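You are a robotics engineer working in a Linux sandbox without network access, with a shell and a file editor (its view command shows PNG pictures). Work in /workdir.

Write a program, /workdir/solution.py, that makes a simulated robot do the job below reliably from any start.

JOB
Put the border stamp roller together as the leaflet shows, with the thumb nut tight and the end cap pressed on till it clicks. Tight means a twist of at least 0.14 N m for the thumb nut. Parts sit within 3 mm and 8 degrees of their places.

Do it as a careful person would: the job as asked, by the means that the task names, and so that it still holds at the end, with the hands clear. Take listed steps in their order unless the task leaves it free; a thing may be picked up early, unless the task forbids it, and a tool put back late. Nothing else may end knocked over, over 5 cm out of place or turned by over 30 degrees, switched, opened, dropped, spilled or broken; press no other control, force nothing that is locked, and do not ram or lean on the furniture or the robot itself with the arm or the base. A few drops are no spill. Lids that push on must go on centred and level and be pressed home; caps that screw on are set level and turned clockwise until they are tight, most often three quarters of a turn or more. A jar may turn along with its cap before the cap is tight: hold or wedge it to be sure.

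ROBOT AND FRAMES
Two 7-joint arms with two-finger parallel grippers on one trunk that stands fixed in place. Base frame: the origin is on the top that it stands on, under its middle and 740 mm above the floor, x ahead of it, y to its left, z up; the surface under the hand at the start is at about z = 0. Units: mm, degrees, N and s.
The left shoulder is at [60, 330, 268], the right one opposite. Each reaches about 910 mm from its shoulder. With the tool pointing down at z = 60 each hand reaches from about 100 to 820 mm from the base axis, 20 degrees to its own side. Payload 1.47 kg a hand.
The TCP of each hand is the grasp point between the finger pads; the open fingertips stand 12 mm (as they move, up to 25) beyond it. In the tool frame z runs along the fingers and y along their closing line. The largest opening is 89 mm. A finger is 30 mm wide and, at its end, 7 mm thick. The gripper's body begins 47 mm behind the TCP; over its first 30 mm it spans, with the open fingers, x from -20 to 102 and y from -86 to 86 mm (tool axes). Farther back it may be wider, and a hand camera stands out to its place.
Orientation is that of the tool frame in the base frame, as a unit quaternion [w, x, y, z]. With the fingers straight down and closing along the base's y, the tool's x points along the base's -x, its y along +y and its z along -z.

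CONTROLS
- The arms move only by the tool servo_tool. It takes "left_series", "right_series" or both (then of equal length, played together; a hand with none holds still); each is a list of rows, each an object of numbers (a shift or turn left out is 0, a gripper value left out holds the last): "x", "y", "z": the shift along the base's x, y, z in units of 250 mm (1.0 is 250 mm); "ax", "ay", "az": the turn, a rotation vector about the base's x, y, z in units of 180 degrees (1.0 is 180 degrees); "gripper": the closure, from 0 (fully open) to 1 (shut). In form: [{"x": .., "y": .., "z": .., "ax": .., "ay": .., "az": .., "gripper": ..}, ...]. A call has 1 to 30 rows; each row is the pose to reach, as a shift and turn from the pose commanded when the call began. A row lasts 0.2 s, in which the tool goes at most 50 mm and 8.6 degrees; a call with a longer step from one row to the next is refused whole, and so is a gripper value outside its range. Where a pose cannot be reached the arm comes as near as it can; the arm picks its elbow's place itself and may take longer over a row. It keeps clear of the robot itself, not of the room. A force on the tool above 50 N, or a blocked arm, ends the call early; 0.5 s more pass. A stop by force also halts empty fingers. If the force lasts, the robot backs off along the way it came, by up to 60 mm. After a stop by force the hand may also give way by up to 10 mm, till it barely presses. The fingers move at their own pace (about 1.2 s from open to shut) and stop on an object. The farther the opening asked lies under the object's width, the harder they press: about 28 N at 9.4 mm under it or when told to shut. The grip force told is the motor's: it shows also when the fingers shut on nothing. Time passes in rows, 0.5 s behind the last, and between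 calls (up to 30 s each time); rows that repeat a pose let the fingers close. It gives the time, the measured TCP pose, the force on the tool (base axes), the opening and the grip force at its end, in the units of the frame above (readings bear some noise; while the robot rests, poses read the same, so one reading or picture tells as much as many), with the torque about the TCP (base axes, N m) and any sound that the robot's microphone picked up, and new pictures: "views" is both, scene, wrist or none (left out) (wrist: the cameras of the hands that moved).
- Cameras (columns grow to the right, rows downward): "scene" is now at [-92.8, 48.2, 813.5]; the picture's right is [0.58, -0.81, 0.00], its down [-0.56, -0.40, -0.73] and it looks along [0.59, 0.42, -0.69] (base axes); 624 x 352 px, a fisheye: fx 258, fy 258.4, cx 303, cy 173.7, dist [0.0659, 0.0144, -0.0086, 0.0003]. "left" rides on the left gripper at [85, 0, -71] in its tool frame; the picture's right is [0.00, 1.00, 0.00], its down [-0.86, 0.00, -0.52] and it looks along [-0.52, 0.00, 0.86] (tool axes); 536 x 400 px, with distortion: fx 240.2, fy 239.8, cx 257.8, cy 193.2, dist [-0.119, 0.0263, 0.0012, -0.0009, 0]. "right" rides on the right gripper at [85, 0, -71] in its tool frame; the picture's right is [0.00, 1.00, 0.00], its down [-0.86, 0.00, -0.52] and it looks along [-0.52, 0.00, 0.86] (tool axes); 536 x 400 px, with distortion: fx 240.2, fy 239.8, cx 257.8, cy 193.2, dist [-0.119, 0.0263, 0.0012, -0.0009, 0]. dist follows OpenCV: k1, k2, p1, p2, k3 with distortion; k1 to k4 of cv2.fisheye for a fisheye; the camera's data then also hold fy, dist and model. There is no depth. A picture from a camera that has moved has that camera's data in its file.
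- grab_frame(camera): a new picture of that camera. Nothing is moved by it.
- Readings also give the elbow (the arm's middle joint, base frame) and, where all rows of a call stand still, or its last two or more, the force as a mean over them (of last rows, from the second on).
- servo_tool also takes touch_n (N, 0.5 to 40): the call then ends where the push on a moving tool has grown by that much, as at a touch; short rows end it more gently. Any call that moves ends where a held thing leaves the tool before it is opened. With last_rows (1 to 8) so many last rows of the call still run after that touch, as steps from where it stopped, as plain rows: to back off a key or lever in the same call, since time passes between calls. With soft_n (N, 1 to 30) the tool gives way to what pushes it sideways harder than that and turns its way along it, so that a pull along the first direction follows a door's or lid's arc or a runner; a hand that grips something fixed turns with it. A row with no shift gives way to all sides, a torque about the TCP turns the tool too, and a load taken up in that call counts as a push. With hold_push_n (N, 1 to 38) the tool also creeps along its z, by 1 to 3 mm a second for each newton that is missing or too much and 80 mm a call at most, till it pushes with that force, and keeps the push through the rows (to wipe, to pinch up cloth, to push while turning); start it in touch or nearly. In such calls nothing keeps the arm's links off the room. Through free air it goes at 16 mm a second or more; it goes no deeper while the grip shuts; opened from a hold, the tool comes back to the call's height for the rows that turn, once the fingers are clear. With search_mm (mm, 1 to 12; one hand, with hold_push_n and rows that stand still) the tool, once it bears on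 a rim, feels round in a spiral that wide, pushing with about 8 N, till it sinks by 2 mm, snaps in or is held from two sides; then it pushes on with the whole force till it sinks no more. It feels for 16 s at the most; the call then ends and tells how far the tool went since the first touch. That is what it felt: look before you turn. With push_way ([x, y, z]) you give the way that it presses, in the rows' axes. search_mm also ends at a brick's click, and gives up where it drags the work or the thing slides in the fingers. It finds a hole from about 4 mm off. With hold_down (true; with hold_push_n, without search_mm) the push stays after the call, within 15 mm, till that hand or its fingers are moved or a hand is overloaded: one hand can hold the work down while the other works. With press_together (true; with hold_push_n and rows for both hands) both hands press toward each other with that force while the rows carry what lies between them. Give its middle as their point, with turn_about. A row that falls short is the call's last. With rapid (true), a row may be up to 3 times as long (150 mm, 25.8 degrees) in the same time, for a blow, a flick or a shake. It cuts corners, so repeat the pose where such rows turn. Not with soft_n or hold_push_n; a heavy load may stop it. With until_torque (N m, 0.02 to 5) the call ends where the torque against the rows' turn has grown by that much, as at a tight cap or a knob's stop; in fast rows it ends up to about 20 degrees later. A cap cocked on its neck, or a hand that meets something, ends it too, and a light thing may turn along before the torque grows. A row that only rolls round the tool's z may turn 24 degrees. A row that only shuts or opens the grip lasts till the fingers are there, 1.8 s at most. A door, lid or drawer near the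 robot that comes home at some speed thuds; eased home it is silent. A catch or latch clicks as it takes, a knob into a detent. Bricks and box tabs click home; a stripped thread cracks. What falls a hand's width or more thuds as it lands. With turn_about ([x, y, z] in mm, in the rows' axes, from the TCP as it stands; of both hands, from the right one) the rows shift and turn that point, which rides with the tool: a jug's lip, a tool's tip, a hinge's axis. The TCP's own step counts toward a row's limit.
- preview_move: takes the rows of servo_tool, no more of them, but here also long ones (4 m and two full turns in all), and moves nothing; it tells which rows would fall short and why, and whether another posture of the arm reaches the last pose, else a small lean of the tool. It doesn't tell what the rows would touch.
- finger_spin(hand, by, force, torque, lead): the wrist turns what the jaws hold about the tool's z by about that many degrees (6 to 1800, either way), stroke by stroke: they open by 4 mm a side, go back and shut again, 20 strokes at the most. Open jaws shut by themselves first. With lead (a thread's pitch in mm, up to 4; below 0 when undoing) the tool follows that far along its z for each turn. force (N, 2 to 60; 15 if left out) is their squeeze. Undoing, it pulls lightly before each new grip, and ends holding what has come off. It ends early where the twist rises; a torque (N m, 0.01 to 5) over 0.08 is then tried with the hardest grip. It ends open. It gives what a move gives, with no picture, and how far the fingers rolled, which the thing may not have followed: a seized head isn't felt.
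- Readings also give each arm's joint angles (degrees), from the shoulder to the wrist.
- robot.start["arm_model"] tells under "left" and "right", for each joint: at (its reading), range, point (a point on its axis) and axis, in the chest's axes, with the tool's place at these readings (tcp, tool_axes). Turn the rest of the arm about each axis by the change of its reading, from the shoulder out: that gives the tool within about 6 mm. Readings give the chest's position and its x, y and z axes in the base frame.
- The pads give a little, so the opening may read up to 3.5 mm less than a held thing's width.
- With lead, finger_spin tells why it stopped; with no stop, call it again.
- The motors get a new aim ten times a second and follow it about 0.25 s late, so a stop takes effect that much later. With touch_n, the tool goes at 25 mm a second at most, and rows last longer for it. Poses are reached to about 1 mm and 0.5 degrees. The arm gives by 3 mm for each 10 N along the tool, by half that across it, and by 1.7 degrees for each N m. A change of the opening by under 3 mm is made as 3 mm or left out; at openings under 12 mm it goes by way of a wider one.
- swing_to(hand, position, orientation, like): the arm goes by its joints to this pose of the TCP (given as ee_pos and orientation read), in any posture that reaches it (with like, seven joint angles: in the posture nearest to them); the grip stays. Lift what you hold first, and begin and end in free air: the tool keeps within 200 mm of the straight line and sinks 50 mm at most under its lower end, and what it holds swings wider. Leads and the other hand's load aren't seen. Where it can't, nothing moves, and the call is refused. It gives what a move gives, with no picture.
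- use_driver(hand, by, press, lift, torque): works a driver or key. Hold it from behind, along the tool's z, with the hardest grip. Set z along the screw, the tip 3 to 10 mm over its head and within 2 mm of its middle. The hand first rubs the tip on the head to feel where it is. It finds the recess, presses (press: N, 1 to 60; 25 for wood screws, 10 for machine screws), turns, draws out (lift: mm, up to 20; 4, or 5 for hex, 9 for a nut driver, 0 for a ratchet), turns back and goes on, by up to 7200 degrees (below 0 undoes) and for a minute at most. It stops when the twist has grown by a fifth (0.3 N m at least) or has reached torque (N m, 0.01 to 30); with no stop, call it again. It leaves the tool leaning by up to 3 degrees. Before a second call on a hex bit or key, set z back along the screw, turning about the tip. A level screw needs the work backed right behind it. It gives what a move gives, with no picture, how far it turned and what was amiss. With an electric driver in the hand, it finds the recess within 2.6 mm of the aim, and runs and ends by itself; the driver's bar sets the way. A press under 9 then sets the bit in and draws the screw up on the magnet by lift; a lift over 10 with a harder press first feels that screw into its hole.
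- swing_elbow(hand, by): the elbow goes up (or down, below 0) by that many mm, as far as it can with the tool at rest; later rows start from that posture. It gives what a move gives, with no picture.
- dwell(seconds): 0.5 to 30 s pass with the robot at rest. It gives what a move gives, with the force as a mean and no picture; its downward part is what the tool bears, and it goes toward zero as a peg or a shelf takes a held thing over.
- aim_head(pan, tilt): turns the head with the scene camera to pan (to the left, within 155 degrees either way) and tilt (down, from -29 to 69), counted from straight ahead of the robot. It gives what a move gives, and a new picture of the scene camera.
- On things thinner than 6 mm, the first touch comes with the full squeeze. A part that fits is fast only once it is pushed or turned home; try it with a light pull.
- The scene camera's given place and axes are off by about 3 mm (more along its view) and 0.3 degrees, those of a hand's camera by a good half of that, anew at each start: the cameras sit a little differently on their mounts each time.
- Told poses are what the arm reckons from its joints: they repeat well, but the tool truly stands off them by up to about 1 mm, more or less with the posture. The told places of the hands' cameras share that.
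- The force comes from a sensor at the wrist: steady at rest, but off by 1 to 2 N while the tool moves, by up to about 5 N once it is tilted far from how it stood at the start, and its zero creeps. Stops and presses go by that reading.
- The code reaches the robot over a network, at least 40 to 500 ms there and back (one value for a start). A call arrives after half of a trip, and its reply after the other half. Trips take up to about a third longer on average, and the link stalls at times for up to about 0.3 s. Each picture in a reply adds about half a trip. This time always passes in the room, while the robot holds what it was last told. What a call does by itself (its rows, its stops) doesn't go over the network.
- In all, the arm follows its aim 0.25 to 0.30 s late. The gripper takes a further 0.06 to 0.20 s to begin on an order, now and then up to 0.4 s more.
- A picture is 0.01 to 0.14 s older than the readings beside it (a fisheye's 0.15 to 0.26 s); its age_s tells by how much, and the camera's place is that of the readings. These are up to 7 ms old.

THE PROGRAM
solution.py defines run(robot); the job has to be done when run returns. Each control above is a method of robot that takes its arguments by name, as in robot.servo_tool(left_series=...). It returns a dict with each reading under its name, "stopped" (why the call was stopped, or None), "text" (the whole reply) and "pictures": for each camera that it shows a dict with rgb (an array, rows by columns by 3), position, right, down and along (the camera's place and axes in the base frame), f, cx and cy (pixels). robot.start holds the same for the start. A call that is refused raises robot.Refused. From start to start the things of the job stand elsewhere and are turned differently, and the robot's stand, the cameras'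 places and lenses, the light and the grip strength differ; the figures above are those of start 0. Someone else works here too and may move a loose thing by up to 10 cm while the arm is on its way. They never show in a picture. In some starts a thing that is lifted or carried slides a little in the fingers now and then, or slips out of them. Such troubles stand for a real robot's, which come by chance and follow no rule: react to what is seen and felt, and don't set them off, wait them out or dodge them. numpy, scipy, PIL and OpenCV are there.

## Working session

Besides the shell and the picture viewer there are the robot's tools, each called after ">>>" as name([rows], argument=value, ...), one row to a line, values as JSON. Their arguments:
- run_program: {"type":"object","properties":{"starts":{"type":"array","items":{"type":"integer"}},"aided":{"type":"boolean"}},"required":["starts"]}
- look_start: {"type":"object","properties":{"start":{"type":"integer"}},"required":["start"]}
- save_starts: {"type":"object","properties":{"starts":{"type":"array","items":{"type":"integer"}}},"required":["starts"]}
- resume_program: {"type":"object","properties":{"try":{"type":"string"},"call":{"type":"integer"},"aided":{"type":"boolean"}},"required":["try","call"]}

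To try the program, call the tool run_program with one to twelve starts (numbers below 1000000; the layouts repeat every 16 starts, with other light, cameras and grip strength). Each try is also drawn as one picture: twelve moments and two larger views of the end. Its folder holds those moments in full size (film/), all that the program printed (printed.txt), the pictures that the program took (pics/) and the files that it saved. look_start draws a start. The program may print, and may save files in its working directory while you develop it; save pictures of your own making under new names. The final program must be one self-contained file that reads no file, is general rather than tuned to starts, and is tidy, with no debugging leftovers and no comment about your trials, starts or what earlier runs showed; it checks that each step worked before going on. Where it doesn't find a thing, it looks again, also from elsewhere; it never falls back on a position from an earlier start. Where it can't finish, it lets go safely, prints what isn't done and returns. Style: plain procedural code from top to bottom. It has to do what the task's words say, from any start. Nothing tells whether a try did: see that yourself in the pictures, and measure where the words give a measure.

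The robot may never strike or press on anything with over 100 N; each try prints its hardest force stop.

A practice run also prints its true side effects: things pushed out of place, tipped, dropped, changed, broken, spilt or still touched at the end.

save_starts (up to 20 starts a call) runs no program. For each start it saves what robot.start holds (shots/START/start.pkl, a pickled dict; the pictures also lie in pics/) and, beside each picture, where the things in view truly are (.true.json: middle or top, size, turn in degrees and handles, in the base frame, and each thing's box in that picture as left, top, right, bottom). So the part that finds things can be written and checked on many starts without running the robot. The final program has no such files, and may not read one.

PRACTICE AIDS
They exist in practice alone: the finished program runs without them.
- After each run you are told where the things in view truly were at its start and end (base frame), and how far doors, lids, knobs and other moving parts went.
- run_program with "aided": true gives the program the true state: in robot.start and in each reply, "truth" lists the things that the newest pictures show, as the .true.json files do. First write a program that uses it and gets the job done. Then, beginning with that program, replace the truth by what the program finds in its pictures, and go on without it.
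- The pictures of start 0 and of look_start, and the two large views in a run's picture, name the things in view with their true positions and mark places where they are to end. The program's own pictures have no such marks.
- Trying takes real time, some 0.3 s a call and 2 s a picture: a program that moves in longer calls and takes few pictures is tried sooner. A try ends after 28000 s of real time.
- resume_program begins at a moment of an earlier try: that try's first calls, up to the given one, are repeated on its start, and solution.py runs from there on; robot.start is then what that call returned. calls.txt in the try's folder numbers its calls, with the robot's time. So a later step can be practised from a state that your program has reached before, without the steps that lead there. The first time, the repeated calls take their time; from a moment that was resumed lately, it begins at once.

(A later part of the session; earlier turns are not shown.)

```bash
cd /workdir && cat src/a_base.py src/b_see.py
```

```text
"""Put the border stamp roller together with the left arm and its hand camera.

Lengths are in mm, angles in degrees and places in the base frame. The hand's pose is a
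position, a heading (the way its camera faces, seen from above) and a lean (how far the
fingers point toward that heading). A thing's pose is a pair (origin, axes). A step that
goes wrong raises RuntimeError and is then tried again from a fresh look.
"""
import itertools

import cv2
import numpy as np
from scipy import ndimage
from scipy.optimize import least_squares
from scipy.spatial.transform import Rotation

# The robot.
UP = np.array([0.0, 0.0, 1.0])
SHOULDER = np.array([60.0, 330.0, 268.0])
RIGHT_SHOULDER = np.array([60.0, -330.0, 268.0])
RIGHT_REST = np.array([310.0, -690.0, 430.0])
COLUMNS = [((60, 330), 66, 235), ((60, -330), 95, 215), ((0, 0), 80, 190)]  # place, radius, berth
FULL_OPENING = 89.0
LOOK_HEIGHT = 122.0
LEAST_LEAN, MOST_LEAN = -60.0, 34.0

# Colours: the hues and least saturation of each, and how tall things of that colour stand.
(TABLE, GREEN, YELLOW, WOOD, BOARD, RED, NAVY, BLUE, SHEET, TEAL,
 WHITE, DARK, OTHER, UNSEEN) = range(14)
HUES = [(TABLE, 203, 268, 0.0), (GREEN, 210, 252, 0.40), (YELLOW, 264, 290, 0.27),
        (WOOD, 290, 308, 0.25), (BOARD, 308, 336, 0.15), (RED, 336, 361, 0.30),
        (NAVY, 70, 113, 0.22), (BLUE, 113, 150, 0.20), (SHEET, 150, 172, 0.10),
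        (TEAL, 172, 203, 0.16)]
TALL = np.array([0, 25, 36, 36, 11, 28, 72, 25, 11, 6, 20, 20, 20, 255], np.uint8)

# The parts. A profile lists (radius, height above the middle) of what has the part's colour;
# a band is the stretch of the axis that the fingers can hold; a gap is left under their tips.
WHEEL = dict(radius=26.0, height=14.0, profile=[(23.8, 7)], band=(-7, 7), gap=2.0, sided=False)
PARTS = {
    'green wheel': dict(WHEEL, colours=[GREEN]),
    'yellow wheel': dict(WHEEL, colours=[YELLOW]),
    'blue wheel': dict(WHEEL, colours=[BLUE]),
    'spacer': dict(colours=[WHITE], radius=11.0, height=10.0, band=(-5, 5), gap=2.0,
                   sided=False, profile=[(11, -5), (11, 5)]),
    'thumb nut': dict(colours=[DARK, WHITE], radius=14.0, height=17.0, band=(-3.5, 8.5), gap=5.0,
                      sided=True, profile=[(14, -3.5), (14, 8.5)]),
    'ink roller': dict(colours=[NAVY], radius=14.0, height=62.0, band=(-31, 31), gap=33.0,
                       sided=False, profile=[(14, -31), (14, 31)]),
    'end cap': dict(colours=[RED], radius=9.0, height=18.0, band=(-9, 5), gap=2.0, sided=True,
                    profile=[(9, -9), (9, 3.6), (7.9, 6.3), (4.9, 8.3), (1, 9)]),
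}

# The frame: its origin is under the outer axle and its x axis runs toward the handle.
INNER_AXLE = 41.5
BRACKET = 97.0
THICKNESS = {0.0: 8.0, INNER_AXLE: 6.0, BRACKET: 22.0}
HANDLE_END = 199.0
AXLE_TIP = 81.0
PLATE_TOP = 4.0
PLATE_SIDE = ([(-20 * np.cos(a), 20 * np.sin(a)) for a in np.linspace(0, np.pi / 2, 10)]
              + [(INNER_AXLE, 22.0), (92.0, 15.6)])
HANDLE_HEIGHT = 36.0
HANDLE_PROFILE = [(8.0, 104), (11.5, 130), (12.3, 160), (11.9, 185), (10.3, 194)]

# The leaflet's steps: the part, its axle, and the heights of the part's underside when it is
# safely on that axle and when it has come to rest there.
STEPS = [('green wheel', 0.0, 58.0, 6.0), ('spacer', 0.0, 58.0, 20.0),
         ('yellow wheel', 0.0, 58.0, 30.0), ('spacer', 0.0, 58.0, 44.0),
         ('blue wheel', 0.0, 60.0, 54.0), ('thumb nut', 0.0, 77.0, 75.0),
         ('ink roller', INNER_AXLE, 40.0, 6.0), ('end cap', INNER_AXLE, 73.0, 69.0)]
THREAD_START = 75.0
THREAD_PITCH = 1.0
THREAD_TURN = 2150.0
TIGHT = 0.14

# The map of the table: its corner, the size of a cell and the number of cells.
MAP_CORNER = np.array([-200.0, -700.0])
CELL = 2.0
MAP_SHAPE = (500, 950)

job = {}


# ---------------------------------------------------------------- geometry

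def wrap(angle):
    return (angle + 180.0) % 360.0 - 180.0


def unit(heading):
    angle = np.radians(heading)
    return np.stack([np.cos(angle), np.sin(angle), 0.0 * angle], -1)


def bearing(vector):
    return np.degrees(np.arctan2(vector[..., 1], vector[..., 0]))


def apart(a, b):
    """Distance as seen from above."""
    return np.linalg.norm(np.asarray(a)[..., :2] - np.asarray(b)[..., :2], axis=-1)


def at_height(point, height):
    return np.array([point[0], point[1], height], float)


def excess(value):
    return np.maximum(value, 0.0)


def turn(vector):
    return Rotation.from_rotvec(vector, degrees=True).as_matrix()


def tool_axes(heading, lean):
    ahead, sine, cosine = unit(heading), np.sin(np.radians(lean)), np.cos(np.radians(lean))
    return np.column_stack([-cosine * ahead - sine * UP, unit(heading + 90),
                            sine * ahead - cosine * UP])


def to_base(pose, points):
    return np.asarray(points) @ pose[1].T + pose[0]


def to_own(pose, points):
    return (np.asarray(points) - pose[0]) @ pose[1]


def grid(*values):
    return np.stack(np.meshgrid(*values, indexing='ij'), -1).reshape(-1, len(values)).astype(float)


def rings(profile, count=48):
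    circle = unit(np.arange(count) * 360.0 / count)
    return np.concatenate([radius * circle + height * UP for radius, height in profile])


def part_body(name, margin=0.0):
    """Points on the two ends of a part, about its middle."""
    part = PARTS[name]
    return rings([(radius, end * (part['height'] / 2 + margin)) for end in (-1, 1)
                  for radius in np.linspace(0, part['radius'] + margin, 3)], 24)


def half_height(part, upness):
    """How far a part reaches below its middle; upness is the vertical share of its axis."""
    return abs(upness) * part['height'] / 2 + part['radius'] * np.sqrt(excess(1 - upness ** 2))


def fingertip(opening):
    """How far the fingertips stand beyond the TCP; they swing on 55 mm links."""
    return np.sqrt(55.0 ** 2 - (opening / 2 - 9.0) ** 2) - 30.0


def finger_points(opening):
    inner, tip, across = opening / 2, fingertip(opening), np.linspace(-15, 15, 7)
    return np.concatenate([grid(across, inner + np.array([0, 4, 7.5]), [tip]),
                           grid(across, inner + np.array([0, 11, 15]), tip - np.array([9, 25, 42])),
                           grid([-13, 13], [inner + 15, inner + 28], [tip - 54]),
                           grid([-7, 7], [20, 56 + 0.68 * inner], [tip - 75])])


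def hand_points(opening):
    """Points on the fingers, palm, camera and wrist, in the tool frame."""
    finger = finger_points(opening)
    return np.concatenate([finger, finger * [1, -1, 1],
                           grid([-20, 5, 30], np.linspace(-52, 52, 7), [-47, -75]),
                           grid([-58, -35], [-18, 0, 18], [-80, -125]),
                           grid([75, 92], [-16, 0, 16], [-65]), grid([105], [-16, 0, 16], [-88]),
                           grid([-42, 42], [-45, 0, 45], [-160, -210, -260])])


# ---------------------------------------------------------------- pictures

def project(view, points):
    local = to_own(view['pose'], points)
    x, y = np.moveaxis(local[..., :2] / np.maximum(local[..., 2:], 1.0), -1, 0).clip(-4, 4)
    k1, k2, p1, p2, k3 = view['dist']
    r2 = x * x + y * y
    scale = 1 + r2 * (k1 + r2 * (k2 + r2 * k3))
    scale = np.where(r2 < 4, scale, 1.0)
    bent = np.stack([x * scale + 2 * p1 * x * y + p2 * (r2 + 2 * x * x),
                     y * scale + 2 * p2 * x * y + p1 * (r2 + 2 * y * y)], -1)
    return bent * view['focal'] + view['middle']


def ray(view, pixel):
    """The line of sight through a pixel, one unit deep along the camera's axis."""
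    bent = ((pixel - view['middle']) / view['focal']).reshape(1, 1, 2)
    x, y = cv2.undistortPoints(bent, np.eye(3), view['dist'])[0, 0]
    return view['pose'][1] @ [x, y, 1.0]


def point_seen(view, pixel, height):
    origin, sight = view['pose'][0], ray(view, pixel)
    return origin + sight * (height - origin[2]) / min(sight[2], -0.05)


def sample(image, pixels):
    """An image's values at these pixels; beyond it, those of its border."""
    columns, rows = np.moveaxis(np.rint(pixels).astype(int), -1, 0)
    return image[rows.clip(0, image.shape[0] - 1), columns.clip(0, image.shape[1] - 1)]


def fill_hull(image, pixels, value):
    cv2.fillConvexPoly(image, cv2.convexHull(np.rint(pixels).astype(np.int32)), int(value))


def surroundings(layer):
    return cv2.medianBlur(np.uint8(np.clip(50 * layer + 128.5, 0, 255)), 61) / 50 - 2.56


def sort_colours(rgb):
    """Each pixel's colour, judged against the green table top, and the pale spots."""
    logs = np.log(cv2.GaussianBlur(rgb, (0, 0), 0.8) + 12)
    red, blue, light = logs[..., 0] - logs[..., 1], logs[..., 2] - logs[..., 1], logs.mean(2)
    greenish = ((red + blue < -0.15) & (abs(red + 0.08) < 0.2) & (abs(blue + 0.22) < 0.2)
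                & (light > 4.2))
    greenish[300:] = False
    if greenish.sum() > 5000:
        job['table tones'].append([np.median(layer[greenish]) for layer in (red, blue, light)])
    tones = np.array(job['table tones'] or [(-0.08, -0.19, 5.0)])
    red = red - np.median(tones[:, 0]) - 0.11
    blue = blue - np.median(tones[:, 1]) - 0.14
    light = light - tones[-1, 2]
    hue, saturation = np.degrees(np.arctan2(blue, red)) % 360, np.hypot(red, blue)
    colours = np.full(hue.shape, OTHER, np.uint8)
    for colour, low, high, least in HUES:
        colours[(hue >= low) & (hue < high) & (saturation > least)] = colour
    grey = (abs(red + blue) < 0.11) & (abs(red - blue - 0.04) < 0.25)
    colours[grey] = np.where(light[grey] > 0.05, WHITE, DARK)
    relief, warmth = light - surroundings(light), red - blue
    pale = (relief > 0.12) & (abs(red + blue + 0.05) < 0.3) & (abs(warmth - 0.2) < 0.45)
    on_board = cv2.blur(1.0 * (colours == BOARD), (61, 61)) > 0.25
    glare = on_board & (warmth > 0.35 * surroundings(warmth))
    colours[(relief < -0.5) & np.isin(colours, [TABLE, OTHER])] = DARK
    colours[glare & (warmth > 0.08) & (abs(relief) < 0.3) & (colours >= WHITE)] = BOARD
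    return colours, pale


def corrected(view, error):
    """The view with the camera shifted and turned on its mount."""
    origin, axes = view['told pose']
    return dict(view, pose=(origin + axes @ error[:3], axes @ turn(error[3:])))


def make_view(picture, opening):
    rgb = picture['rgb'].astype(np.float32)
    axes = Rotation.from_matrix(np.column_stack([picture[k] for k in ('right', 'down', 'along')]))
    colours, pale = sort_colours(rgb)
    view = corrected({'told pose': (np.array(picture['position'], float), axes.as_matrix()),
                      'focal': np.array([picture['f'], picture['fy']]),
                      'middle': np.array([picture['cx'], picture['cy']]),
                      'dist': np.array(picture['dist'], float),
                      'tones': 3 * rgb - 2 * rgb.mean(2, keepdims=True),
                      'colours': colours}, job['mount'])
    for side in (1, -1):
        finger = to_base(tool_pose(), finger_points(opening) * [1.15, side, 1])
        fill_hull(colours, project(view, finger), UNSEEN)
    colours[0] = colours[int(picture['cy']) + 150:] = colours[:, 0] = colours[:, -1] = UNSEEN
    view['masks'] = {name: np.isin(colours, part['colours']) for name, part in PARTS.items()}
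    view['masks'].update(frame=colours == TEAL, handle=np.isin(colours, [YELLOW, WOOD, BOARD]),
                         spacer=pale & (colours != UNSEEN))
    return view


def take_view():
    """A view from the hand camera; a washed-out picture is taken once more."""
    for _ in range(2):
        picture = job['robot'].grab_frame(camera='left')['pictures']['left']
        if np.median(picture['rgb'][:300, :, 1]) < 205:
            break
    return make_view(picture, job['reading']['left_opening'])


def blobs(view, name):
    """Patches that may be this thing, as (score, pixel, place)."""
    if name == 'frame':
        area, height = 3600.0, 8.0
    else:
        radius, height = PARTS[name]['radius'], PARTS[name]['height'] / 2
        area = np.pi * radius * max(radius, height)
    colours, mask = view['colours'], view['masks'][name].astype(np.uint8)
    typical = np.isin(colours, [DARK, YELLOW, WOOD]) if name == 'thumb nut' else mask
    mask = cv2.morphologyEx(mask, cv2.MORPH_OPEN, np.ones((3, 3), np.uint8))
    found = []
    for contour in cv2.findContours(mask, cv2.RETR_LIST, cv2.CHAIN_APPROX_NONE)[0]:
        hull = cv2.convexHull(contour)
        moments = cv2.moments(hull)
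        if moments['m00'] < 40 or cv2.contourArea(contour, True) > 0:
            continue
        pixel = np.array([moments['m10'], moments['m01']]) / moments['m00']
        place = point_seen(view, pixel, height)
        sight = to_own(view['pose'], place)
        size = moments['m00'] * sight[2] ** 3 / np.linalg.norm(sight) / view['focal'].prod() / area
        if not 0.3 < size < 4 or apart(place, view['pose'][0]) > 1.3 * view['pose'][0][2]:
            continue
        spokes = contour[:, 0] - pixel
        outward = spokes / (np.linalg.norm(spokes, axis=1, keepdims=True) + 1e-6)
        around = sample(colours, pixel + spokes + outward * np.array([4, 8, 12])[:, None, None])
        around = around[around != UNSEEN]
        ground = (np.isin(around, [TABLE, BOARD, SHEET] + [RED] * ('wheel' in name)).sum()
                  + 0.5 * np.isin(around, [TEAL, GREEN, YELLOW, BLUE, NAVY, OTHER]).sum()
                  - 0.5 * np.sum(around == WHITE)) / (len(around) + 1)
        inner = pixel + spokes * np.array([0.55, 0.75])[:, None, None]
        score = (ground * sample(typical, inner).mean() ** 0.5 * min(1.0, size / 0.7, 1.6 / size)
                 * cv2.contourArea(contour) / moments['m00'])
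        if name == 'spacer' and sample(typical, pixel):
            score *= 0.25 + 0.55 * np.mean(sample(colours, inner) == WHITE)
        if score > 0.15:
            found.append((score, pixel, place))
    return found


# ---------------------------------------------------------------- fitting outlines

def outline(view, pose, corners, count):
    """Evenly spaced points on the outline of a convex body, and its normals in the picture."""
    pixels = project(view, to_base(pose, corners))
    order = cv2.convexHull(pixels.astype(np.float32), returnPoints=False)[:, 0]
    order = np.append(order, order[0])
    sides = np.diff(pixels[order], axis=0)
    lengths = np.linalg.norm(sides, axis=1) + 1e-9
    way = np.append(0, np.cumsum(lengths))
    stations = (np.arange(count) + 0.5) * way[-1] / count
    points = np.column_stack([np.interp(stations, way, column) for column in corners[order].T])
    side = np.searchsorted(way, stations) - 1
    return points, sides[side, ::-1] * [1, -1] / lengths[side, None]


def find_edges(view, name, pixels, normals, reach):
    """Seek a thing's edge along each normal: offsets, weights and visibility."""
    offsets = np.arange(-reach - 3, reach + 3.1, 0.25)
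    lines = (pixels[:, None] + normals[:, None] * offsets[:, None]).astype(np.float32)
    tones = cv2.remap(view['tones'], lines, None, cv2.INTER_CUBIC)
    slope = np.linalg.norm(ndimage.gaussian_filter1d(tones, 2.5, axis=1, order=1), axis=2)
    slope *= slope == ndimage.maximum_filter1d(slope, 3, axis=1)
    colours, inside = sample(view['colours'], lines), sample(view['masks'][name], lines)
    outside = colours == TABLE if name == 'frame' else ~inside & (colours != UNSEEN)
    before, after = (ndimage.uniform_filter1d(1.0 * side, 9, axis=1) for side in (inside, outside))
    gate, slope = before[:, 4:-20] * after[:, 20:-4], slope[:, 12:-12]
    rows, best = np.arange(len(pixels)), np.argmax(gate ** 2 * np.sqrt(slope), axis=1)
    weights = (gate[rows, best] > 0.3) * np.minimum(slope[rows, best] / 8, 1.0)
    middle = len(offsets) // 2
    visible = (colours[:, middle - 8:middle + 9] != UNSEEN).all(1)
    return offsets[12:-12][best], weights * visible, visible


def part_shape(name, axes, middle=(0, 0, 0), covers=()):
    """A shape is a name, corners, and the bodies that may hide it.

    Of a spacer, only the half that faces the light stands out.
    """
    corners = rings(PARTS[name]['profile'])
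    return name, (corners[corners @ axes[2] > -1] if name == 'spacer' else corners) + middle, covers


def match_edges(views, shapes, pose, reach):
    matches = []
    for view, (name, corners, covers) in itertools.product(views, shapes):
        points, normals = outline(view, pose, corners, 120 if name == 'frame' else 60)
        pixels = project(view, to_base(pose, points))
        for cover in covers:
            hull = cv2.convexHull(project(view, to_base(pose, cover)).astype(np.float32))
            bare = [cv2.pointPolygonTest(hull, pixel, True) < -2 for pixel in pixels.tolist()]
            points, normals, pixels = points[bare], normals[bare], pixels[bare]
        if len(points):
            offsets, weights, visible = find_edges(view, name, pixels, normals, reach)
            matches.append(dict(view=view, points=points, normals=normals, weights=weights,
                                visible=visible, offsets=offsets,
                                edges=pixels + normals * offsets[:, None]))
    return matches


def agreement(views, shapes, pose):
    """The share of the outlines that lies on matching edges in the pictures."""
    matches = match_edges(views, shapes, pose, 3)
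    close = sum(np.sum((m['weights'] > 0.1) / (1 + (m['offsets'] / 1.2) ** 4)) for m in matches)
    return close / sum(max(m['visible'].sum(), 0.5 * len(m['visible'])) for m in matches)


def nudged(pose, change):
    return pose[0] + change[:3], turn(change[3:]) @ pose[1]


def edge_errors(matches, pose):
    return np.concatenate([np.sum((m['edges'] - project(m['view'], to_base(pose, m['points'])))
                                  * m['normals'], axis=1) for m in matches])


def fit(views, shapes, pose, freedoms, reaches=(8, 6, 4, 3, 2)):
    """Pull the shapes onto the edges. Each row of freedoms is a shift and a turn they may make."""
    for reach in reaches:
        matches = match_edges(views, shapes, pose, reach)
        weights = np.concatenate([m['weights'] for m in matches])
        errors = edge_errors(matches, pose)
        slopes = np.column_stack([10 * (errors - edge_errors(matches, nudged(pose, 0.1 * freedom)))
                                  for freedom in freedoms])
        change = np.zeros(len(freedoms))
        for scale in np.geomspace(reach, reach / 5, 6):
            weighted = slopes.T * weights / (1 + ((errors - slopes @ change) / scale) ** 2)
            change = np.linalg.solve(weighted @ slopes + 0.02 * np.eye(len(change)),
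                                     weighted @ errors)
        pose = nudged(pose, change @ freedoms)
    return pose


def crossing(views, pixels):
    """The point nearest to the lines of sight through these pixels."""
    sights = [ray(view, pixel) for view, pixel in zip(views, pixels)]
    across = [np.eye(3) - np.outer(sight, sight) / (sight @ sight) for sight in sights]
    return np.linalg.lstsq(sum(across), sum(a @ view['pose'][0] for a, view in zip(across, views)),
                           rcond=None)[0]


def collar_down(views, pose):
    """The nut's pose, turned end for end if its brass collar shows on the other side."""
    flipped = (to_base(pose, [0, 0, 5]), pose[1] @ turn([180, 0, 0]))
    collar = rings([(7, -6), (6, -8.5)], 24)
    brass = [np.mean([np.isin(sample(view['colours'], project(view, to_base(option, collar))),
                              [YELLOW, WOOD]) for view in views]) + 0.08 * option[1][2, 2]
             for option in (pose, flipped)]
    return pose if brass[0] >= brass[1] else flipped


def fit_part(views, name, middle):
    """How the part stands or lies about this point, and how well that agrees with the views.

    Standing and lying level are likelier than leaning, and so is resting on the table.
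    """
    part, free, options = PARTS[name], np.eye(6), []
    guesses = [np.eye(3)] + [turn([180, 0, 0])] * part['sided']
    for axes in guesses + [turn(90 * unit(heading)) for heading in range(0, 360, 45)]:
        shapes = [part_shape(name, axes)]
        pose = fit(views, shapes, (middle - axes @ shapes[0][1].mean(0), axes), free[:3], (8, 5))
        level = fit(views, shapes, pose, free[[0, 1, 2, 5]])
        for pose, doubt in ((level, 0.0), (fit(views, shapes, level, free), 0.15)):
            if 'wheel' not in name or pose[1][:, 2] @ (views[1]['pose'][0] - pose[0]) > 0:
                quality = agreement(views, shapes, pose)
                sunk = excess(half_height(part, pose[1][2, 2]) - pose[0][2] - 3)
                options.append((quality - doubt - 0.03 * sunk + 0.03 * axes[2, 2], quality, pose))
    _, quality, pose = max(options, key=lambda option: option[0])
    if name == 'thumb nut':
        pose = collar_down(views, pose)
    for floor in (0.0, 10.0):
        resting = at_height(pose[0], floor + half_height(part, pose[1][2, 2]))
        if abs(resting[2] - pose[0][2]) < 3.5:
            pose = fit(views, [part_shape(name, pose[1])], (resting, pose[1]), free[:2], (3, 2))
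    return pose, quality


def home(step):
    """Where the middle of a step's part belongs, in the frame's own axes."""
    name, axle, _, seat = step
    return np.array([axle, 0.0, seat + PARTS[name]['height'] / 2])


def frame_shapes(pose):
    """The frame's plate and handle, and the topmost wheel on it."""
    held = [to_own(pose, to_base(tool_pose(), job['held']['body']))] if job['held'] else []
    stack = [part_body(step[0]) + home(step) for step in job['mounted']]
    plate = [(x, y * side, z) for x, y in PLATE_SIDE for side in (1, -1) for z in (0, PLATE_TOP)]
    handle = rings(HANDLE_PROFILE)[:, ::-1] + HANDLE_HEIGHT * UP
    bracket = grid(BRACKET + np.array([-4, 9]), [-11, 11], [0, 48])
    wheels = [part_shape(step[0], pose[1], home(step), held + stack[index + 1:])
              for index, step in enumerate(job['mounted']) if 'wheel' in step[0]]
    covers = held + stack + [bracket]
    return [('frame', np.array(plate), covers), ('handle', handle, covers), *wheels[-1:]]


def fit_frame(view, pose):
    """The frame's pose near this one, and how well it agrees with the view."""
    pose = fit([view], frame_shapes(pose), pose, np.eye(6)[[0, 1, 5]], (12, 8, 5, 3, 2))
    return pose, agreement([view], frame_shapes(pose), pose)


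def search_frame(view, place):
    """The rough pose of the frame whose plate shows about this place, from its colours."""
    marks = [(grid(range(-10, 91, 20), [-12, 12], [PLATE_TOP]), [TEAL], 1.0),
             (grid([-12, 0, 12], [-12, 12], [PLATE_TOP]), [GREEN, YELLOW, BLUE, RED], 1.0),
             (grid(range(120, 191, 14), [0], [36]), [WOOD, YELLOW], 1.5),
             (grid([40, 65, 90], [-29, 29], [0]), [TABLE], 0.5),
             (np.array([(-36, 0, 0), (HANDLE_END + 12, 0, 36)]), [TABLE], 1.0),
             (np.array([(BRACKET, 0, 46)]), [TEAL], 2.0)]
    shifts = grid(np.arange(-85, -9, 4), np.arange(-20, 21, 4), [0])
    best = (-1.0, None)
    for heading in range(0, 360, 4):
        axes = turn(heading * UP)
        origins = at_height(place, 0) + shifts @ axes.T
        score = 0.0
        for points, colours, weight in marks:
            seen = sample(view['colours'], project(view, origins[:, None] + points @ axes.T))
            score = score + weight * (np.isin(seen, colours) + 0.4 * (seen == UNSEEN)).sum(1)
        if score.max() > best[0]:
            best = (score.max(), (origins[score > score.max() - 0.1].mean(0), axes))
    return best[1]
```

```bash
cd /workdir && cat src/c_map.py src/d_move.py src/e_find.py
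```

```text
# ---------------------------------------------------------------- what stands where

def cells(points):
    index = np.rint((np.asarray(points)[..., :2] - MAP_CORNER) / CELL).astype(int)
    return index[..., 0].clip(0, MAP_SHAPE[0] - 1), index[..., 1].clip(0, MAP_SHAPE[1] - 1)


def patch(place, reach):
    """The square of the map about a place, and the table points of its cells."""
    place = np.asarray(place[:2])
    (left, low), (right, high) = cells(place - reach), cells(place + reach)
    window = np.s_[left:right + 1, low:high + 1]
    flat = np.dstack(np.mgrid[window]) * CELL + MAP_CORNER
    return window, np.dstack([flat, np.zeros(flat.shape[:2])])


def stamp(heights, place, radius, height):
    window, points = patch(place, radius)
    heights[window] = np.maximum(heights[window], height * (apart(points, place) <= radius))


def clearance(area):
    """How far each cell of an area of the map lies from that area's edge."""
    return cv2.distanceTransform(area.astype(np.uint8), cv2.DIST_L2, 3).clip(0, 500) * CELL


def vacate(place, radius):
    """Note that the thing which stood here has been taken up."""
    window, points = patch(place, radius)
    job['ground'][window][apart(points, place) <= radius] = 0


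def remember(view):
    """Enter the free table and the things that a view shows."""
    origin = view['pose'][0]
    window, points = patch(origin, 1.25 * origin[2])
    level = np.isin(view['colours'], [TABLE, BOARD, SHEET])
    regions = ndimage.label(ndimage.binary_opening(level))[0]
    flat = (regions > 0) & (np.bincount(regions.ravel())[regions] > 1500)
    seen = sample(np.where(flat, TALL[view['colours']], 255), project(view, points))
    job['ground'][window] = np.minimum(job['ground'][window], seen)
    for name, sightings in job['sightings'].items():
        for score, _, place in blobs(view, name):
            beside_robot = all(apart(place, column) > radius for column, radius, _ in COLUMNS)
            if beside_robot and -20 < place[0] < 680 and apart(place, SHOULDER) < 850:
                sightings.append((score - np.linalg.norm(place - origin) / 2500, place))


def forget(name, place):
    job['sightings'][name] = [sighting for sighting in job['sightings'][name]
                              if apart(sighting[1], place) > (70 if name == 'frame' else 24)]


def likeliest(name):
    """The best place to look for a thing; places where it was sought in vain count less."""
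    ranked = [(score - 0.15 * sum(apart(place, miss) < 25 for miss in job['misses'][name]), place)
              for score, place in job['sightings'][name]]
    return max(ranked, key=lambda entry: entry[0], default=(-9.0, None))


def stamp_frame(heights):
    frame = job['frame']
    posts = [(0, 5, AXLE_TIP + 3), (INNER_AXLE, 4, AXLE_TIP + 3)]
    posts += [(x, 12, 49) for x in np.arange(BRACKET + 6, HANDLE_END - 5, 6)]
    posts += [(axle, PARTS[name]['radius'], seat + PARTS[name]['height'])
              for name, axle, _, seat in job['mounted']]
    for x, radius, height in posts:
        stamp(heights, to_base(frame, [x, 0, 0]), radius, height)


def obstacles():
    """A cautious map of heights. Wide unknown areas rise as steeply as the leaflets do."""
    ground = job['ground']
    unknown = clearance(ground == 255)
    wide = clearance(unknown < 45) < 66
    heights = np.maximum(36.0 * (ground > 0), wide * np.minimum(2.1 * unknown, 235.0))
    for place, radius, _ in COLUMNS:
        window = patch(place, radius + 70)[0]
        heights[window] = np.minimum(heights[window], 36.0)
    score, roller = likeliest('ink roller')
    if score > 0.4:
        stamp(heights, roller, 22, 72)
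    if job['frame'] is not None:
        stamp_frame(heights)
    elif likeliest('frame')[0] > 0.3:
        stamp(heights, likeliest('frame')[1], 70, AXLE_TIP + 3)
    return heights


def obstacles_near(view, name, pose):
    """The map of heights with the surroundings of a part taken from a close view of it."""
    part, heights = PARTS[name], obstacles()
    colours = view['colours'].copy()
    fill_hull(colours, project(view, to_base(pose, part_body(name, 1.5))), TABLE)
    tall = ndimage.grey_opening(TALL[colours], size=(3, 3))
    window, points = patch(pose[0], 70)
    underside = excess(pose[0][2] - half_height(part, pose[1][2, 2]))
    seen = sample(tall, project(view, points + min(underside, 10) * UP))
    keep = (seen == 255) | ((heights[window] > 36) & (seen > 0))
    heights[window] = np.where(keep, heights[window], seen)
    if job['frame'] is not None:
        stamp_frame(heights)
    return heights


def widened(heights, margin):
    size = 2 * int(margin / CELL) + 1
    return cv2.dilate(heights, cv2.getStructuringElement(cv2.MORPH_ELLIPSE, (size, size)))


def depth_in(heights, points):
    """How far the deepest of these points lies under the map; below 0 if all are clear."""
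    return np.max(heights[cells(points)] - points[..., 2], axis=-1)


def twist_of(position, heading):
    """The angle of the wrist's last joint with the fingers down."""
    return wrap(heading - bearing(position - SHOULDER) - 180)


def strain(position, heading, lean):
    """About how many mm a hand pose lies outside what the arm does with ease, elbow up."""
    axes = tool_axes(heading, lean)
    fingers, forearm = axes[:, 2], unit(bearing(position - SHOULDER)) - UP
    for _ in range(4):
        offset = forearm - fingers * (forearm @ fingers)
        wrist = position - 247 * fingers - 76 * offset / (np.linalg.norm(offset) + 1e-9)
        reach, span = apart(wrist, SHOULDER), np.linalg.norm(wrist - SHOULDER)
        slope = (np.arctan2(wrist[2] - SHOULDER[2], reach) - np.radians(12.75)
                 - np.arccos(np.clip((span ** 2 + 351 ** 2 - 298 ** 2) / (702 * span), -1, 1)))
        forearm = np.cos(slope) * unit(bearing(wrist - SHOULDER)) + np.sin(slope) * UP
    bend = np.degrees(np.arccos(np.clip(forearm @ fingers, -1, 1)))
    cost = (excess(152 - reach) + excess(span - 622) + 3 * excess(min(22, 6 + abs(lean)) - bend)
            + 100 * excess(-offset @ unit(bearing(position - SHOULDER)))
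            + 3 * excess(abs(bearing(offset @ axes)) - 158 - abs(lean) / 8))
    bulges = to_base((position, axes), [(92, 0, -80), (-45, 0, -100), (0, 66, -60), (0, -66, -60)])
    for place, radius, _ in COLUMNS:
        cost += excess(radius + 26 - apart(bulges, place).min())
        if lean:
            cost += excess(radius + 60 - apart([wrist, position - 247 * fingers], place).min())
    return cost


# ---------------------------------------------------------------- moving

def tool_pose(side='left'):
    w, x, y, z = job['reading'][side + '_orientation']
    return (np.array(job['reading'][side + '_ee_pos'], float),
            Rotation.from_quat([x, y, z, w]).as_matrix())


def hand():
    """The left hand's position, heading and lean."""
    position, axes = tool_pose()
    heading = bearing(axes[:, 1]) - 90
    return position, heading, np.degrees(np.arctan2(axes[:, 2] @ unit(heading), -axes[2, 2]))


def present_twist():
    position, heading, _ = hand()
    joint = job['reading']['left_joint angles'][6]
    return joint + wrap(twist_of(position, heading) - joint)


def row(shift=(0, 0, 0), rotation=(0, 0, 0), opening=None):
    values = np.append(np.divide(shift, 250), np.divide(rotation, 180))
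    entries = dict(zip(('x', 'y', 'z', 'ax', 'ay', 'az'), map(float, values)))
    if opening is not None:
        entries['gripper'] = float(np.clip(1 - opening / FULL_OPENING, 0, 1))
    return entries


def servo(rows, **options):
    """Play rows on the left arm; tells whether they were stopped early."""
    reading = job['reading'] = job['robot'].servo_tool(left_series=rows, **options)
    job['sounds'] += [line for line in reading['text'].splitlines() if line.startswith('heard')]
    held = job['held']
    if held and ('left the tool' in reading['text'] or reading['left_opening'] < held['width'] - 5):
        job['held'] = None
        raise RuntimeError(f"the {held['name']} slipped out of the fingers")
    return bool(reading['stopped'])


def rows_through(path, start):
    """Rows for these hand poses; their turns keep growing past half a circle."""
    rows, last = [], np.zeros(3)
    for stop in path:
        short = Rotation.from_matrix(tool_axes(*stop[3:]) @ start[1].T).as_rotvec(degrees=True)
        ways = np.outer([1, 1 - 360 / (np.linalg.norm(short) + 1e-9)], short)
        last = ways[np.argmin(np.linalg.norm(ways - last, axis=1))]
        rows.append(row(stop[:3] - start[0], last))
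    return rows


def reachable(path):
    """Whether the arm could go through these hand poses from where it stands."""
    picks = np.unique(np.linspace(len(path) - 1, 0, 16).astype(int))
    reply = job['robot'].preview_move(left_series=rows_through(np.array(path)[picks], tool_pose()))
    return 'short by' not in reply['text']


def follow(path, **options):
    """Go through hand poses, one a row; tells whether the hand touched something on the way."""
    start = tool_pose()
    for first in range(0, len(path), 21):
        piece = path[first:first + 21]
        if servo(rows_through(piece, start), **options):
            if not options:
                raise RuntimeError('the hand was stopped on its way')
            return True
        start = (piece[-1][:3], tool_axes(*piece[-1][3:]))
    return False


def paced(path, step):
    """Pick from a fine path the poses that lie one row apart."""
    moves = np.diff(path, axis=0)
    clock = np.append(0, np.cumsum(np.maximum(np.linalg.norm(moves[:, :3], axis=1) / step,
                                              np.linalg.norm(moves[:, 3:], axis=1) / 7.8) + 1e-9))
    ticks = np.linspace(0, clock[-1], int(np.ceil(clock[-1])) + 1)[1:]
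    return np.column_stack([np.interp(ticks, clock, column) for column in path.T])


def glide(position, step=30.0, **options):
    """Go straight to a position; a small error in the attitude last aimed at is made good."""
    origin, heading, lean = hand()
    error = wrap(np.subtract(job['attitude'], (heading, lean)))
    job['attitude'] = (heading, lean) + error * (abs(error).max() < 4)
    ends = np.array([[*origin, heading, lean], [*position, *job['attitude']]])
    return follow(paced(ends, step), **options)


def settle_at(position, tolerance=0.45):
    for _ in range(4):
        if apart(hand()[0], position) < tolerance and abs(hand()[0][2] - position[2]) < 1.2:
            return
        glide(position)


def rise(distance):
    glide(hand()[0] + distance * UP, 20)


def set_jaws(opening):
    servo([row(opening=opening)])


def kept_off(points, ends=()):
    """Points brought within easy reach and clear of the columns, no more so than a path's ends."""
    points = np.array(points, float)
    for place, _, berth in COLUMNS:
        berth = min([berth] + [apart(end, place) for end in ends])
        distance = apart(points, place)[..., None] + 1e-6
        points[..., :2] += (points[..., :2] - place) * excess(berth / distance - 1)
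    farthest = max([660.0] + [apart(end, SHOULDER) for end in ends])
    beyond = excess(apart(points, SHOULDER) - farthest)[..., None]
    return points - beyond * unit(bearing(points - SHOULDER))


def route(position, heading, lean, opening=None, lowest=0.0):
    """The way up, across and down to a hand pose, or to as near above it as the map allows.

    The fingers point straight down on the way across, unless the frame has to be kept level;
    the lean changes where the arm has room for it.
    """
    (origin, old_heading, old_lean), held = hand(), job['held']
    start = kept_off(origin) if abs(old_lean) > 3 else origin
    end = kept_off(position) if abs(lean) > 3 else position
    share = np.linspace(0, 1, 100)
    points = kept_off(start + share[:, None] * (end - start), (start, end))
    sweep = np.unwrap(bearing(np.vstack([origin, points, position]) - SHOULDER), period=360)
    heading = old_heading + sweep[-1] - sweep[0] + twist_of(position, heading) - present_twist()
    sweep = sweep[1:-1] - sweep[1]
    headings = old_heading + sweep + share * (heading - old_heading - sweep[-1])
    between = lean if held and held['name'] == 'frame' else 0.0
    across = np.column_stack([points, headings, between + 0 * share])
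    first, last = np.array([*origin, old_heading, old_lean]), np.array([*position, heading, lean])
    path = np.vstack([np.linspace(first, [*start, old_heading, old_lean], 12),
                      np.linspace([*start, old_heading, old_lean], across[0], 12), across,
                      np.linspace(across[-1], [*end, heading, lean], 12),
                      np.linspace([*end, heading, lean], last, 12)])

    body = [hand_points(job['reading']['left_opening'])]
    body += [hand_points(opening)] if opening is not None else []
    body += [held['body']] if held else []
    body, heights = np.concatenate(body), np.maximum(widened(obstacles(), 10), lowest)
    needed = [stop[2] + 8 + depth_in(heights, to_base((stop[:3], tool_axes(*stop[3:])), body))
              for stop in path]
    last[2] = max(position[2], needed[-1])
    path[:, 2] = np.maximum(path[:, 2], max(needed))
    stops = list(paced(path, 35 if held else 44))
    if path[0, 2] > first[2] + 4:
        stops = [*paced(np.array([first, path[0]]), 30), path[0]] + stops
    if path[-1, 2] > last[2] + 0.5:
        stops += [path[-1], *paced(np.array([path[-1], last]), 30)]
    return stops


def travel(position, heading, lean=0.0, opening=None, lowest=0.0):
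    stops = route(position, heading, lean, opening, lowest)
    if not reachable(stops):
        raise RuntimeError('the arm cannot reach its aim')
    if opening is not None and abs(opening - job['reading']['left_opening']) > 2:
        set_jaws(opening)
    follow(stops)
    job['attitude'] = (heading, lean)
    if (np.linalg.norm(hand()[0] - stops[-1][:3]) > 6
            or abs(wrap(np.subtract(hand()[1:], job['attitude']))).max() > 3):
        raise RuntimeError('the arm fell short of its aim')


def first_reachable(options, lift):
    """Of options (cost, position, heading, lean, ...), the cheapest that the hand can sink to."""
    refused = []
    for option in sorted(options, key=lambda option: option[0]):
        position, heading, lean = option[1:4]
        if all(apart(position, other[1]) + abs(wrap(heading - other[2]))
               + 4 * abs(lean - other[3]) > 60 for other in refused):
            stops = route(position + lift * UP, heading, lean)
            if reachable(stops + [np.append(position, stops[-1][3:])]):
                return option
            refused.append(option)
    raise RuntimeError('the arm cannot reach any place that would do')


def unwind_arm(limit):
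    """Bring the arm back to its plain posture if a rolling joint has wandered past the limit."""
    joints = job['reading']['left_joint angles']
    if max(abs(joints[2]), abs(joints[4]) - abs(hand()[2])) > limit:
        twist = np.clip(present_twist(), -120, 120)
        position, heading = at_height(SHOULDER + 290 * unit(-20), 280), 160 + twist
        stops = route(position, heading, 0.0)
        if reachable(stops):
            follow(stops)
        x, y, z, w = Rotation.from_matrix(tool_axes(heading, 0)).as_quat().tolist()
        job['reading'] = job['robot'].swing_to(hand='left', position=position.tolist(),
                                               orientation=[w, x, y, z],
                                               like=[20, -40, 0, 140, 0, 80, float(twist)])


def park_right_arm():
    """Take the right arm aside, with its elbow up and its shoulder's bulge off the work."""
    robot, origin = job['robot'], tool_pose('right')[0]
    sweep = bearing(RIGHT_REST - RIGHT_SHOULDER) - bearing(origin - RIGHT_SHOULDER)
    count = int(max(np.linalg.norm(RIGHT_REST - origin) / 46, abs(sweep) / 8)) + 1
    reading = robot.servo_tool(right_series=[row(share * (RIGHT_REST - origin), share * sweep * UP)
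                                             for share in np.linspace(0, 1, count + 1)[1:]])
    joints = list(reading['right_joint angles'])
    shoulder = [70, 7, -131] if joints[0] > -20 else [-110, -7, 49]
    job['reading'] = robot.swing_to(hand='right', position=reading['right_ee_pos'],
                                    orientation=reading['right_orientation'],
                                    like=shoulder + joints[3:])


# ---------------------------------------------------------------- finding things

def stances(place, aheads, height, twist):
    """A heading near this wrist angle, and hand positions that far past a place, to look from."""
    heights, body, options = widened(obstacles(), 10), hand_points(FULL_OPENING), []
    for heading in np.arange(0, 360, 10) + hand()[1]:
        wanted = at_height(place, height) + np.outer(aheads, unit(heading))
        spots = kept_off(wanted)
        beyond = excess(apart(spots, SHOULDER) - 690 + height / 4)[:, None]
        spots -= beyond * unit(bearing(spots - SHOULDER))
        cost = 0.08 * abs(twist_of(spots[0], heading) - twist)
        for spot in spots:
            pose = (spot, tool_axes(heading, 0))
            forward, sideways, _ = to_own(pose, place)
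            cost += 0.1 * abs(sideways) + excess(forward - max(aheads)) + excess(-25 - forward)
            cost += excess(depth_in(heights, to_base(pose, body)) + 8)
            cost += 3 * strain(spot, heading, 0)
        cost += excess(np.ptp(aheads) - 10 - apart(spots[0], spots[-1]))
        options.append((cost, heading, spots))
    return min(options, key=lambda option: option[0])[1:]


def look_from(position, heading):
    travel(position, heading, opening=None if job['held'] else FULL_OPENING, lowest=75)
    view = take_view()
    if not job['held']:
        remember(view)
    return view


def look_around(place):
    heading, spots = stances(place, [20], 240, present_twist())
    look_from(spots[0], heading)


def survey():
    """Look over the table from right to left as far as it goes; each time from other sides."""
    twist = (0, 70, -70)[job['surveys'] % 3]
    job['surveys'] += 1
    for x, y in [(270, 60), (230, -130), (420, -130), (430, 70), (420, 260), (410, 430),
                 (410, 630), (200, 640)]:
        spot = np.array([x, y, 260.0])
        if y < 300 or np.mean(job['ground'][patch((330, y + 90), 40)[0]] < 255) > 0.3:
            look_from(spot, bearing(spot - SHOULDER) + 180 + twist)


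def whereabouts(name):
    """Where to look closely for a thing; a poor clue calls for a new look over the table."""
    if likeliest(name)[0] < 0.35 - 0.1 * job['searches'][name]:
        job['searches'][name] += 1
        survey()
    place = likeliest(name)[1]
    if place is None:
        raise RuntimeError(f'the {name} is not to be seen')
    return place


def missed(name, place):
    job['misses'][name].append(place)
    raise RuntimeError(f'the {name} is not plain to see where it was expected')


def next_twist(name):
    """The wrist angle to look with: the present one, or a new one after a look in vain."""
    misses = len(job['misses'][name])
    return (80, -80, 0)[misses % 3] if misses else present_twist()


def find_part(name):
    """Measure a loose part from two close views; gives its pose and the views."""
    unwind_arm(70)
    place, twist = whereabouts(name), next_twist(name)
    for _ in range(3):
        heading, spots = stances(place, [72, 0], LOOK_HEIGHT + excess(place[2] - 35), twist)
        forget(name, place)
        views = [look_from(spot, heading) for spot in spots]
        pairs = []
        for pair in itertools.product(*[blobs(view, name) for view in views]):
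            middle = crossing(views, [blob[1] for blob in pair])
            mismatch = np.linalg.norm(project(views[0], middle) - pair[0][1])
            if mismatch < 8 and -15 < middle[2] < 110 and apart(middle, place) < 70:
                score = pair[0][0] + pair[1][0] - mismatch / 20 - apart(middle, place) / 60
                pairs.append((score, middle))
        if not pairs:
            break
        middle = max(pairs, key=lambda entry: entry[0])[1]
        if apart(middle, place) < 12:
            pose, quality = fit_part(views, name, middle)
            if quality < 0.45:
                break
            return pose, views
        place = middle
    missed(name, place)


def awkwardness(name):
    """How ill a thing is placed for being looked at from all sides."""
    score, place = likeliest(name)
    if place is None:
        return np.inf
    return abs(apart(place, SHOULDER) - 380) + excess(place[0] - 420) - 500 * score


def mount_errors(values, matches, pose):
    """The misfit left by these values: the camera's shift and turn, a wheel's shift and size."""
    error, shift, size = values[:6], [*values[6:8], 0], values[8]
    moved = [dict(m, view=corrected(m['view'], error), points=m['points'] * [size, size, 1])
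             for m in matches]
    misfit = edge_errors(moved, (pose[0] + shift, pose[1]))
    return np.append(misfit * np.concatenate([m['weights'] for m in matches]),
                     np.tile(error / [8, 8, 12, 0.8, 0.8, 0.8], 16))


def calibrate():
    """Find how the camera sits on the hand, from views of one wheel from opposite sides."""
    name = min((name for name in PARTS if 'wheel' in name), key=awkwardness)
    pose, views = find_part(name)
    if pose[1][2, 2] < 0.99:
        missed(name, pose[0])
    pose = (at_height(pose[0], 7.0 if pose[0][2] < 13 else 17.0), pose[1])
    side = 90 if present_twist() > 0 else -90
    for twist, height in [(side, 70), (-side, 70), (-side, LOOK_HEIGHT + 20)]:
        travel(kept_off(at_height(pose[0], height)), bearing(pose[0] - SHOULDER) + 180 + twist)
        views.append(take_view())
    shapes, matches = [part_shape(name, pose[1])], []
    for view in views:
        seen = fit([view], shapes, pose, np.eye(6)[:2], (14, 8, 5, 3))
        if agreement([view], shapes, seen) < 0.3:
            missed(name, pose[0])
        matches += match_edges([view], shapes, seen, 3)
    result = least_squares(mount_errors, np.append(np.zeros(8), 1.0), args=(matches, pose),
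                           loss='soft_l1', f_scale=0.4)
    if np.percentile(abs(result.fun), 85) > 1.0 or abs(result.x[:3]).max() > 9:
        missed(name, pose[0])
    job['mount'] = result.x[:6]


def find_frame():
    job['frame'] = None
    place = whereabouts('frame')
    heading, spots = stances(place, [25], LOOK_HEIGHT + 50, next_twist('frame'))
    view = look_from(spots[0], heading)
    for _, _, seen in sorted(blobs(view, 'frame'), key=lambda blob: -blob[0])[:2] + [(0, 0, place)]:
        pose, quality = fit_frame(view, search_frame(view, seen))
        if quality > 0.6:
            job['frame'] = pose
            job['sightings']['frame'] = [(1.0, to_base(pose, [50, 0, 8]))]
            return
    forget('frame', place)
    missed('frame', place)


def work_heading(axle):
    """The heading along the frame, either way, that suits the arm for work at an axle."""
    spot, along = to_base(job['frame'], [axle, 0, 100]), bearing(job['frame'][1][:, 0])
    return min((along, along + 180),
               key=lambda heading: strain(spot, heading, 0) + 2 * (heading != along)
               + strain(kept_off(spot + 60 * unit(heading)), heading, 0))


def check_frame(axle):
    """Measure the frame anew from above an axle; gives the view."""
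    for _ in range(2):
        if job['frame'] is None:
            find_frame()
        heading = work_heading(axle)
        ahead = 66 - axle if unit(heading) @ job['frame'][1][:, 0] > 0 else 35 + axle / 2
        spot = to_base(job['frame'], [axle, 0, LOOK_HEIGHT]) + ahead * unit(heading)
        travel(kept_off(spot), heading, opening=None if job['held'] else FULL_OPENING, lowest=75)
        view = take_view()
        pose, quality = fit_frame(view, job['frame'])
        job['frame'] = pose if quality > 0.6 else None
        if job['frame'] is not None:
            return view
    raise RuntimeError('the frame is not plain to see')
```

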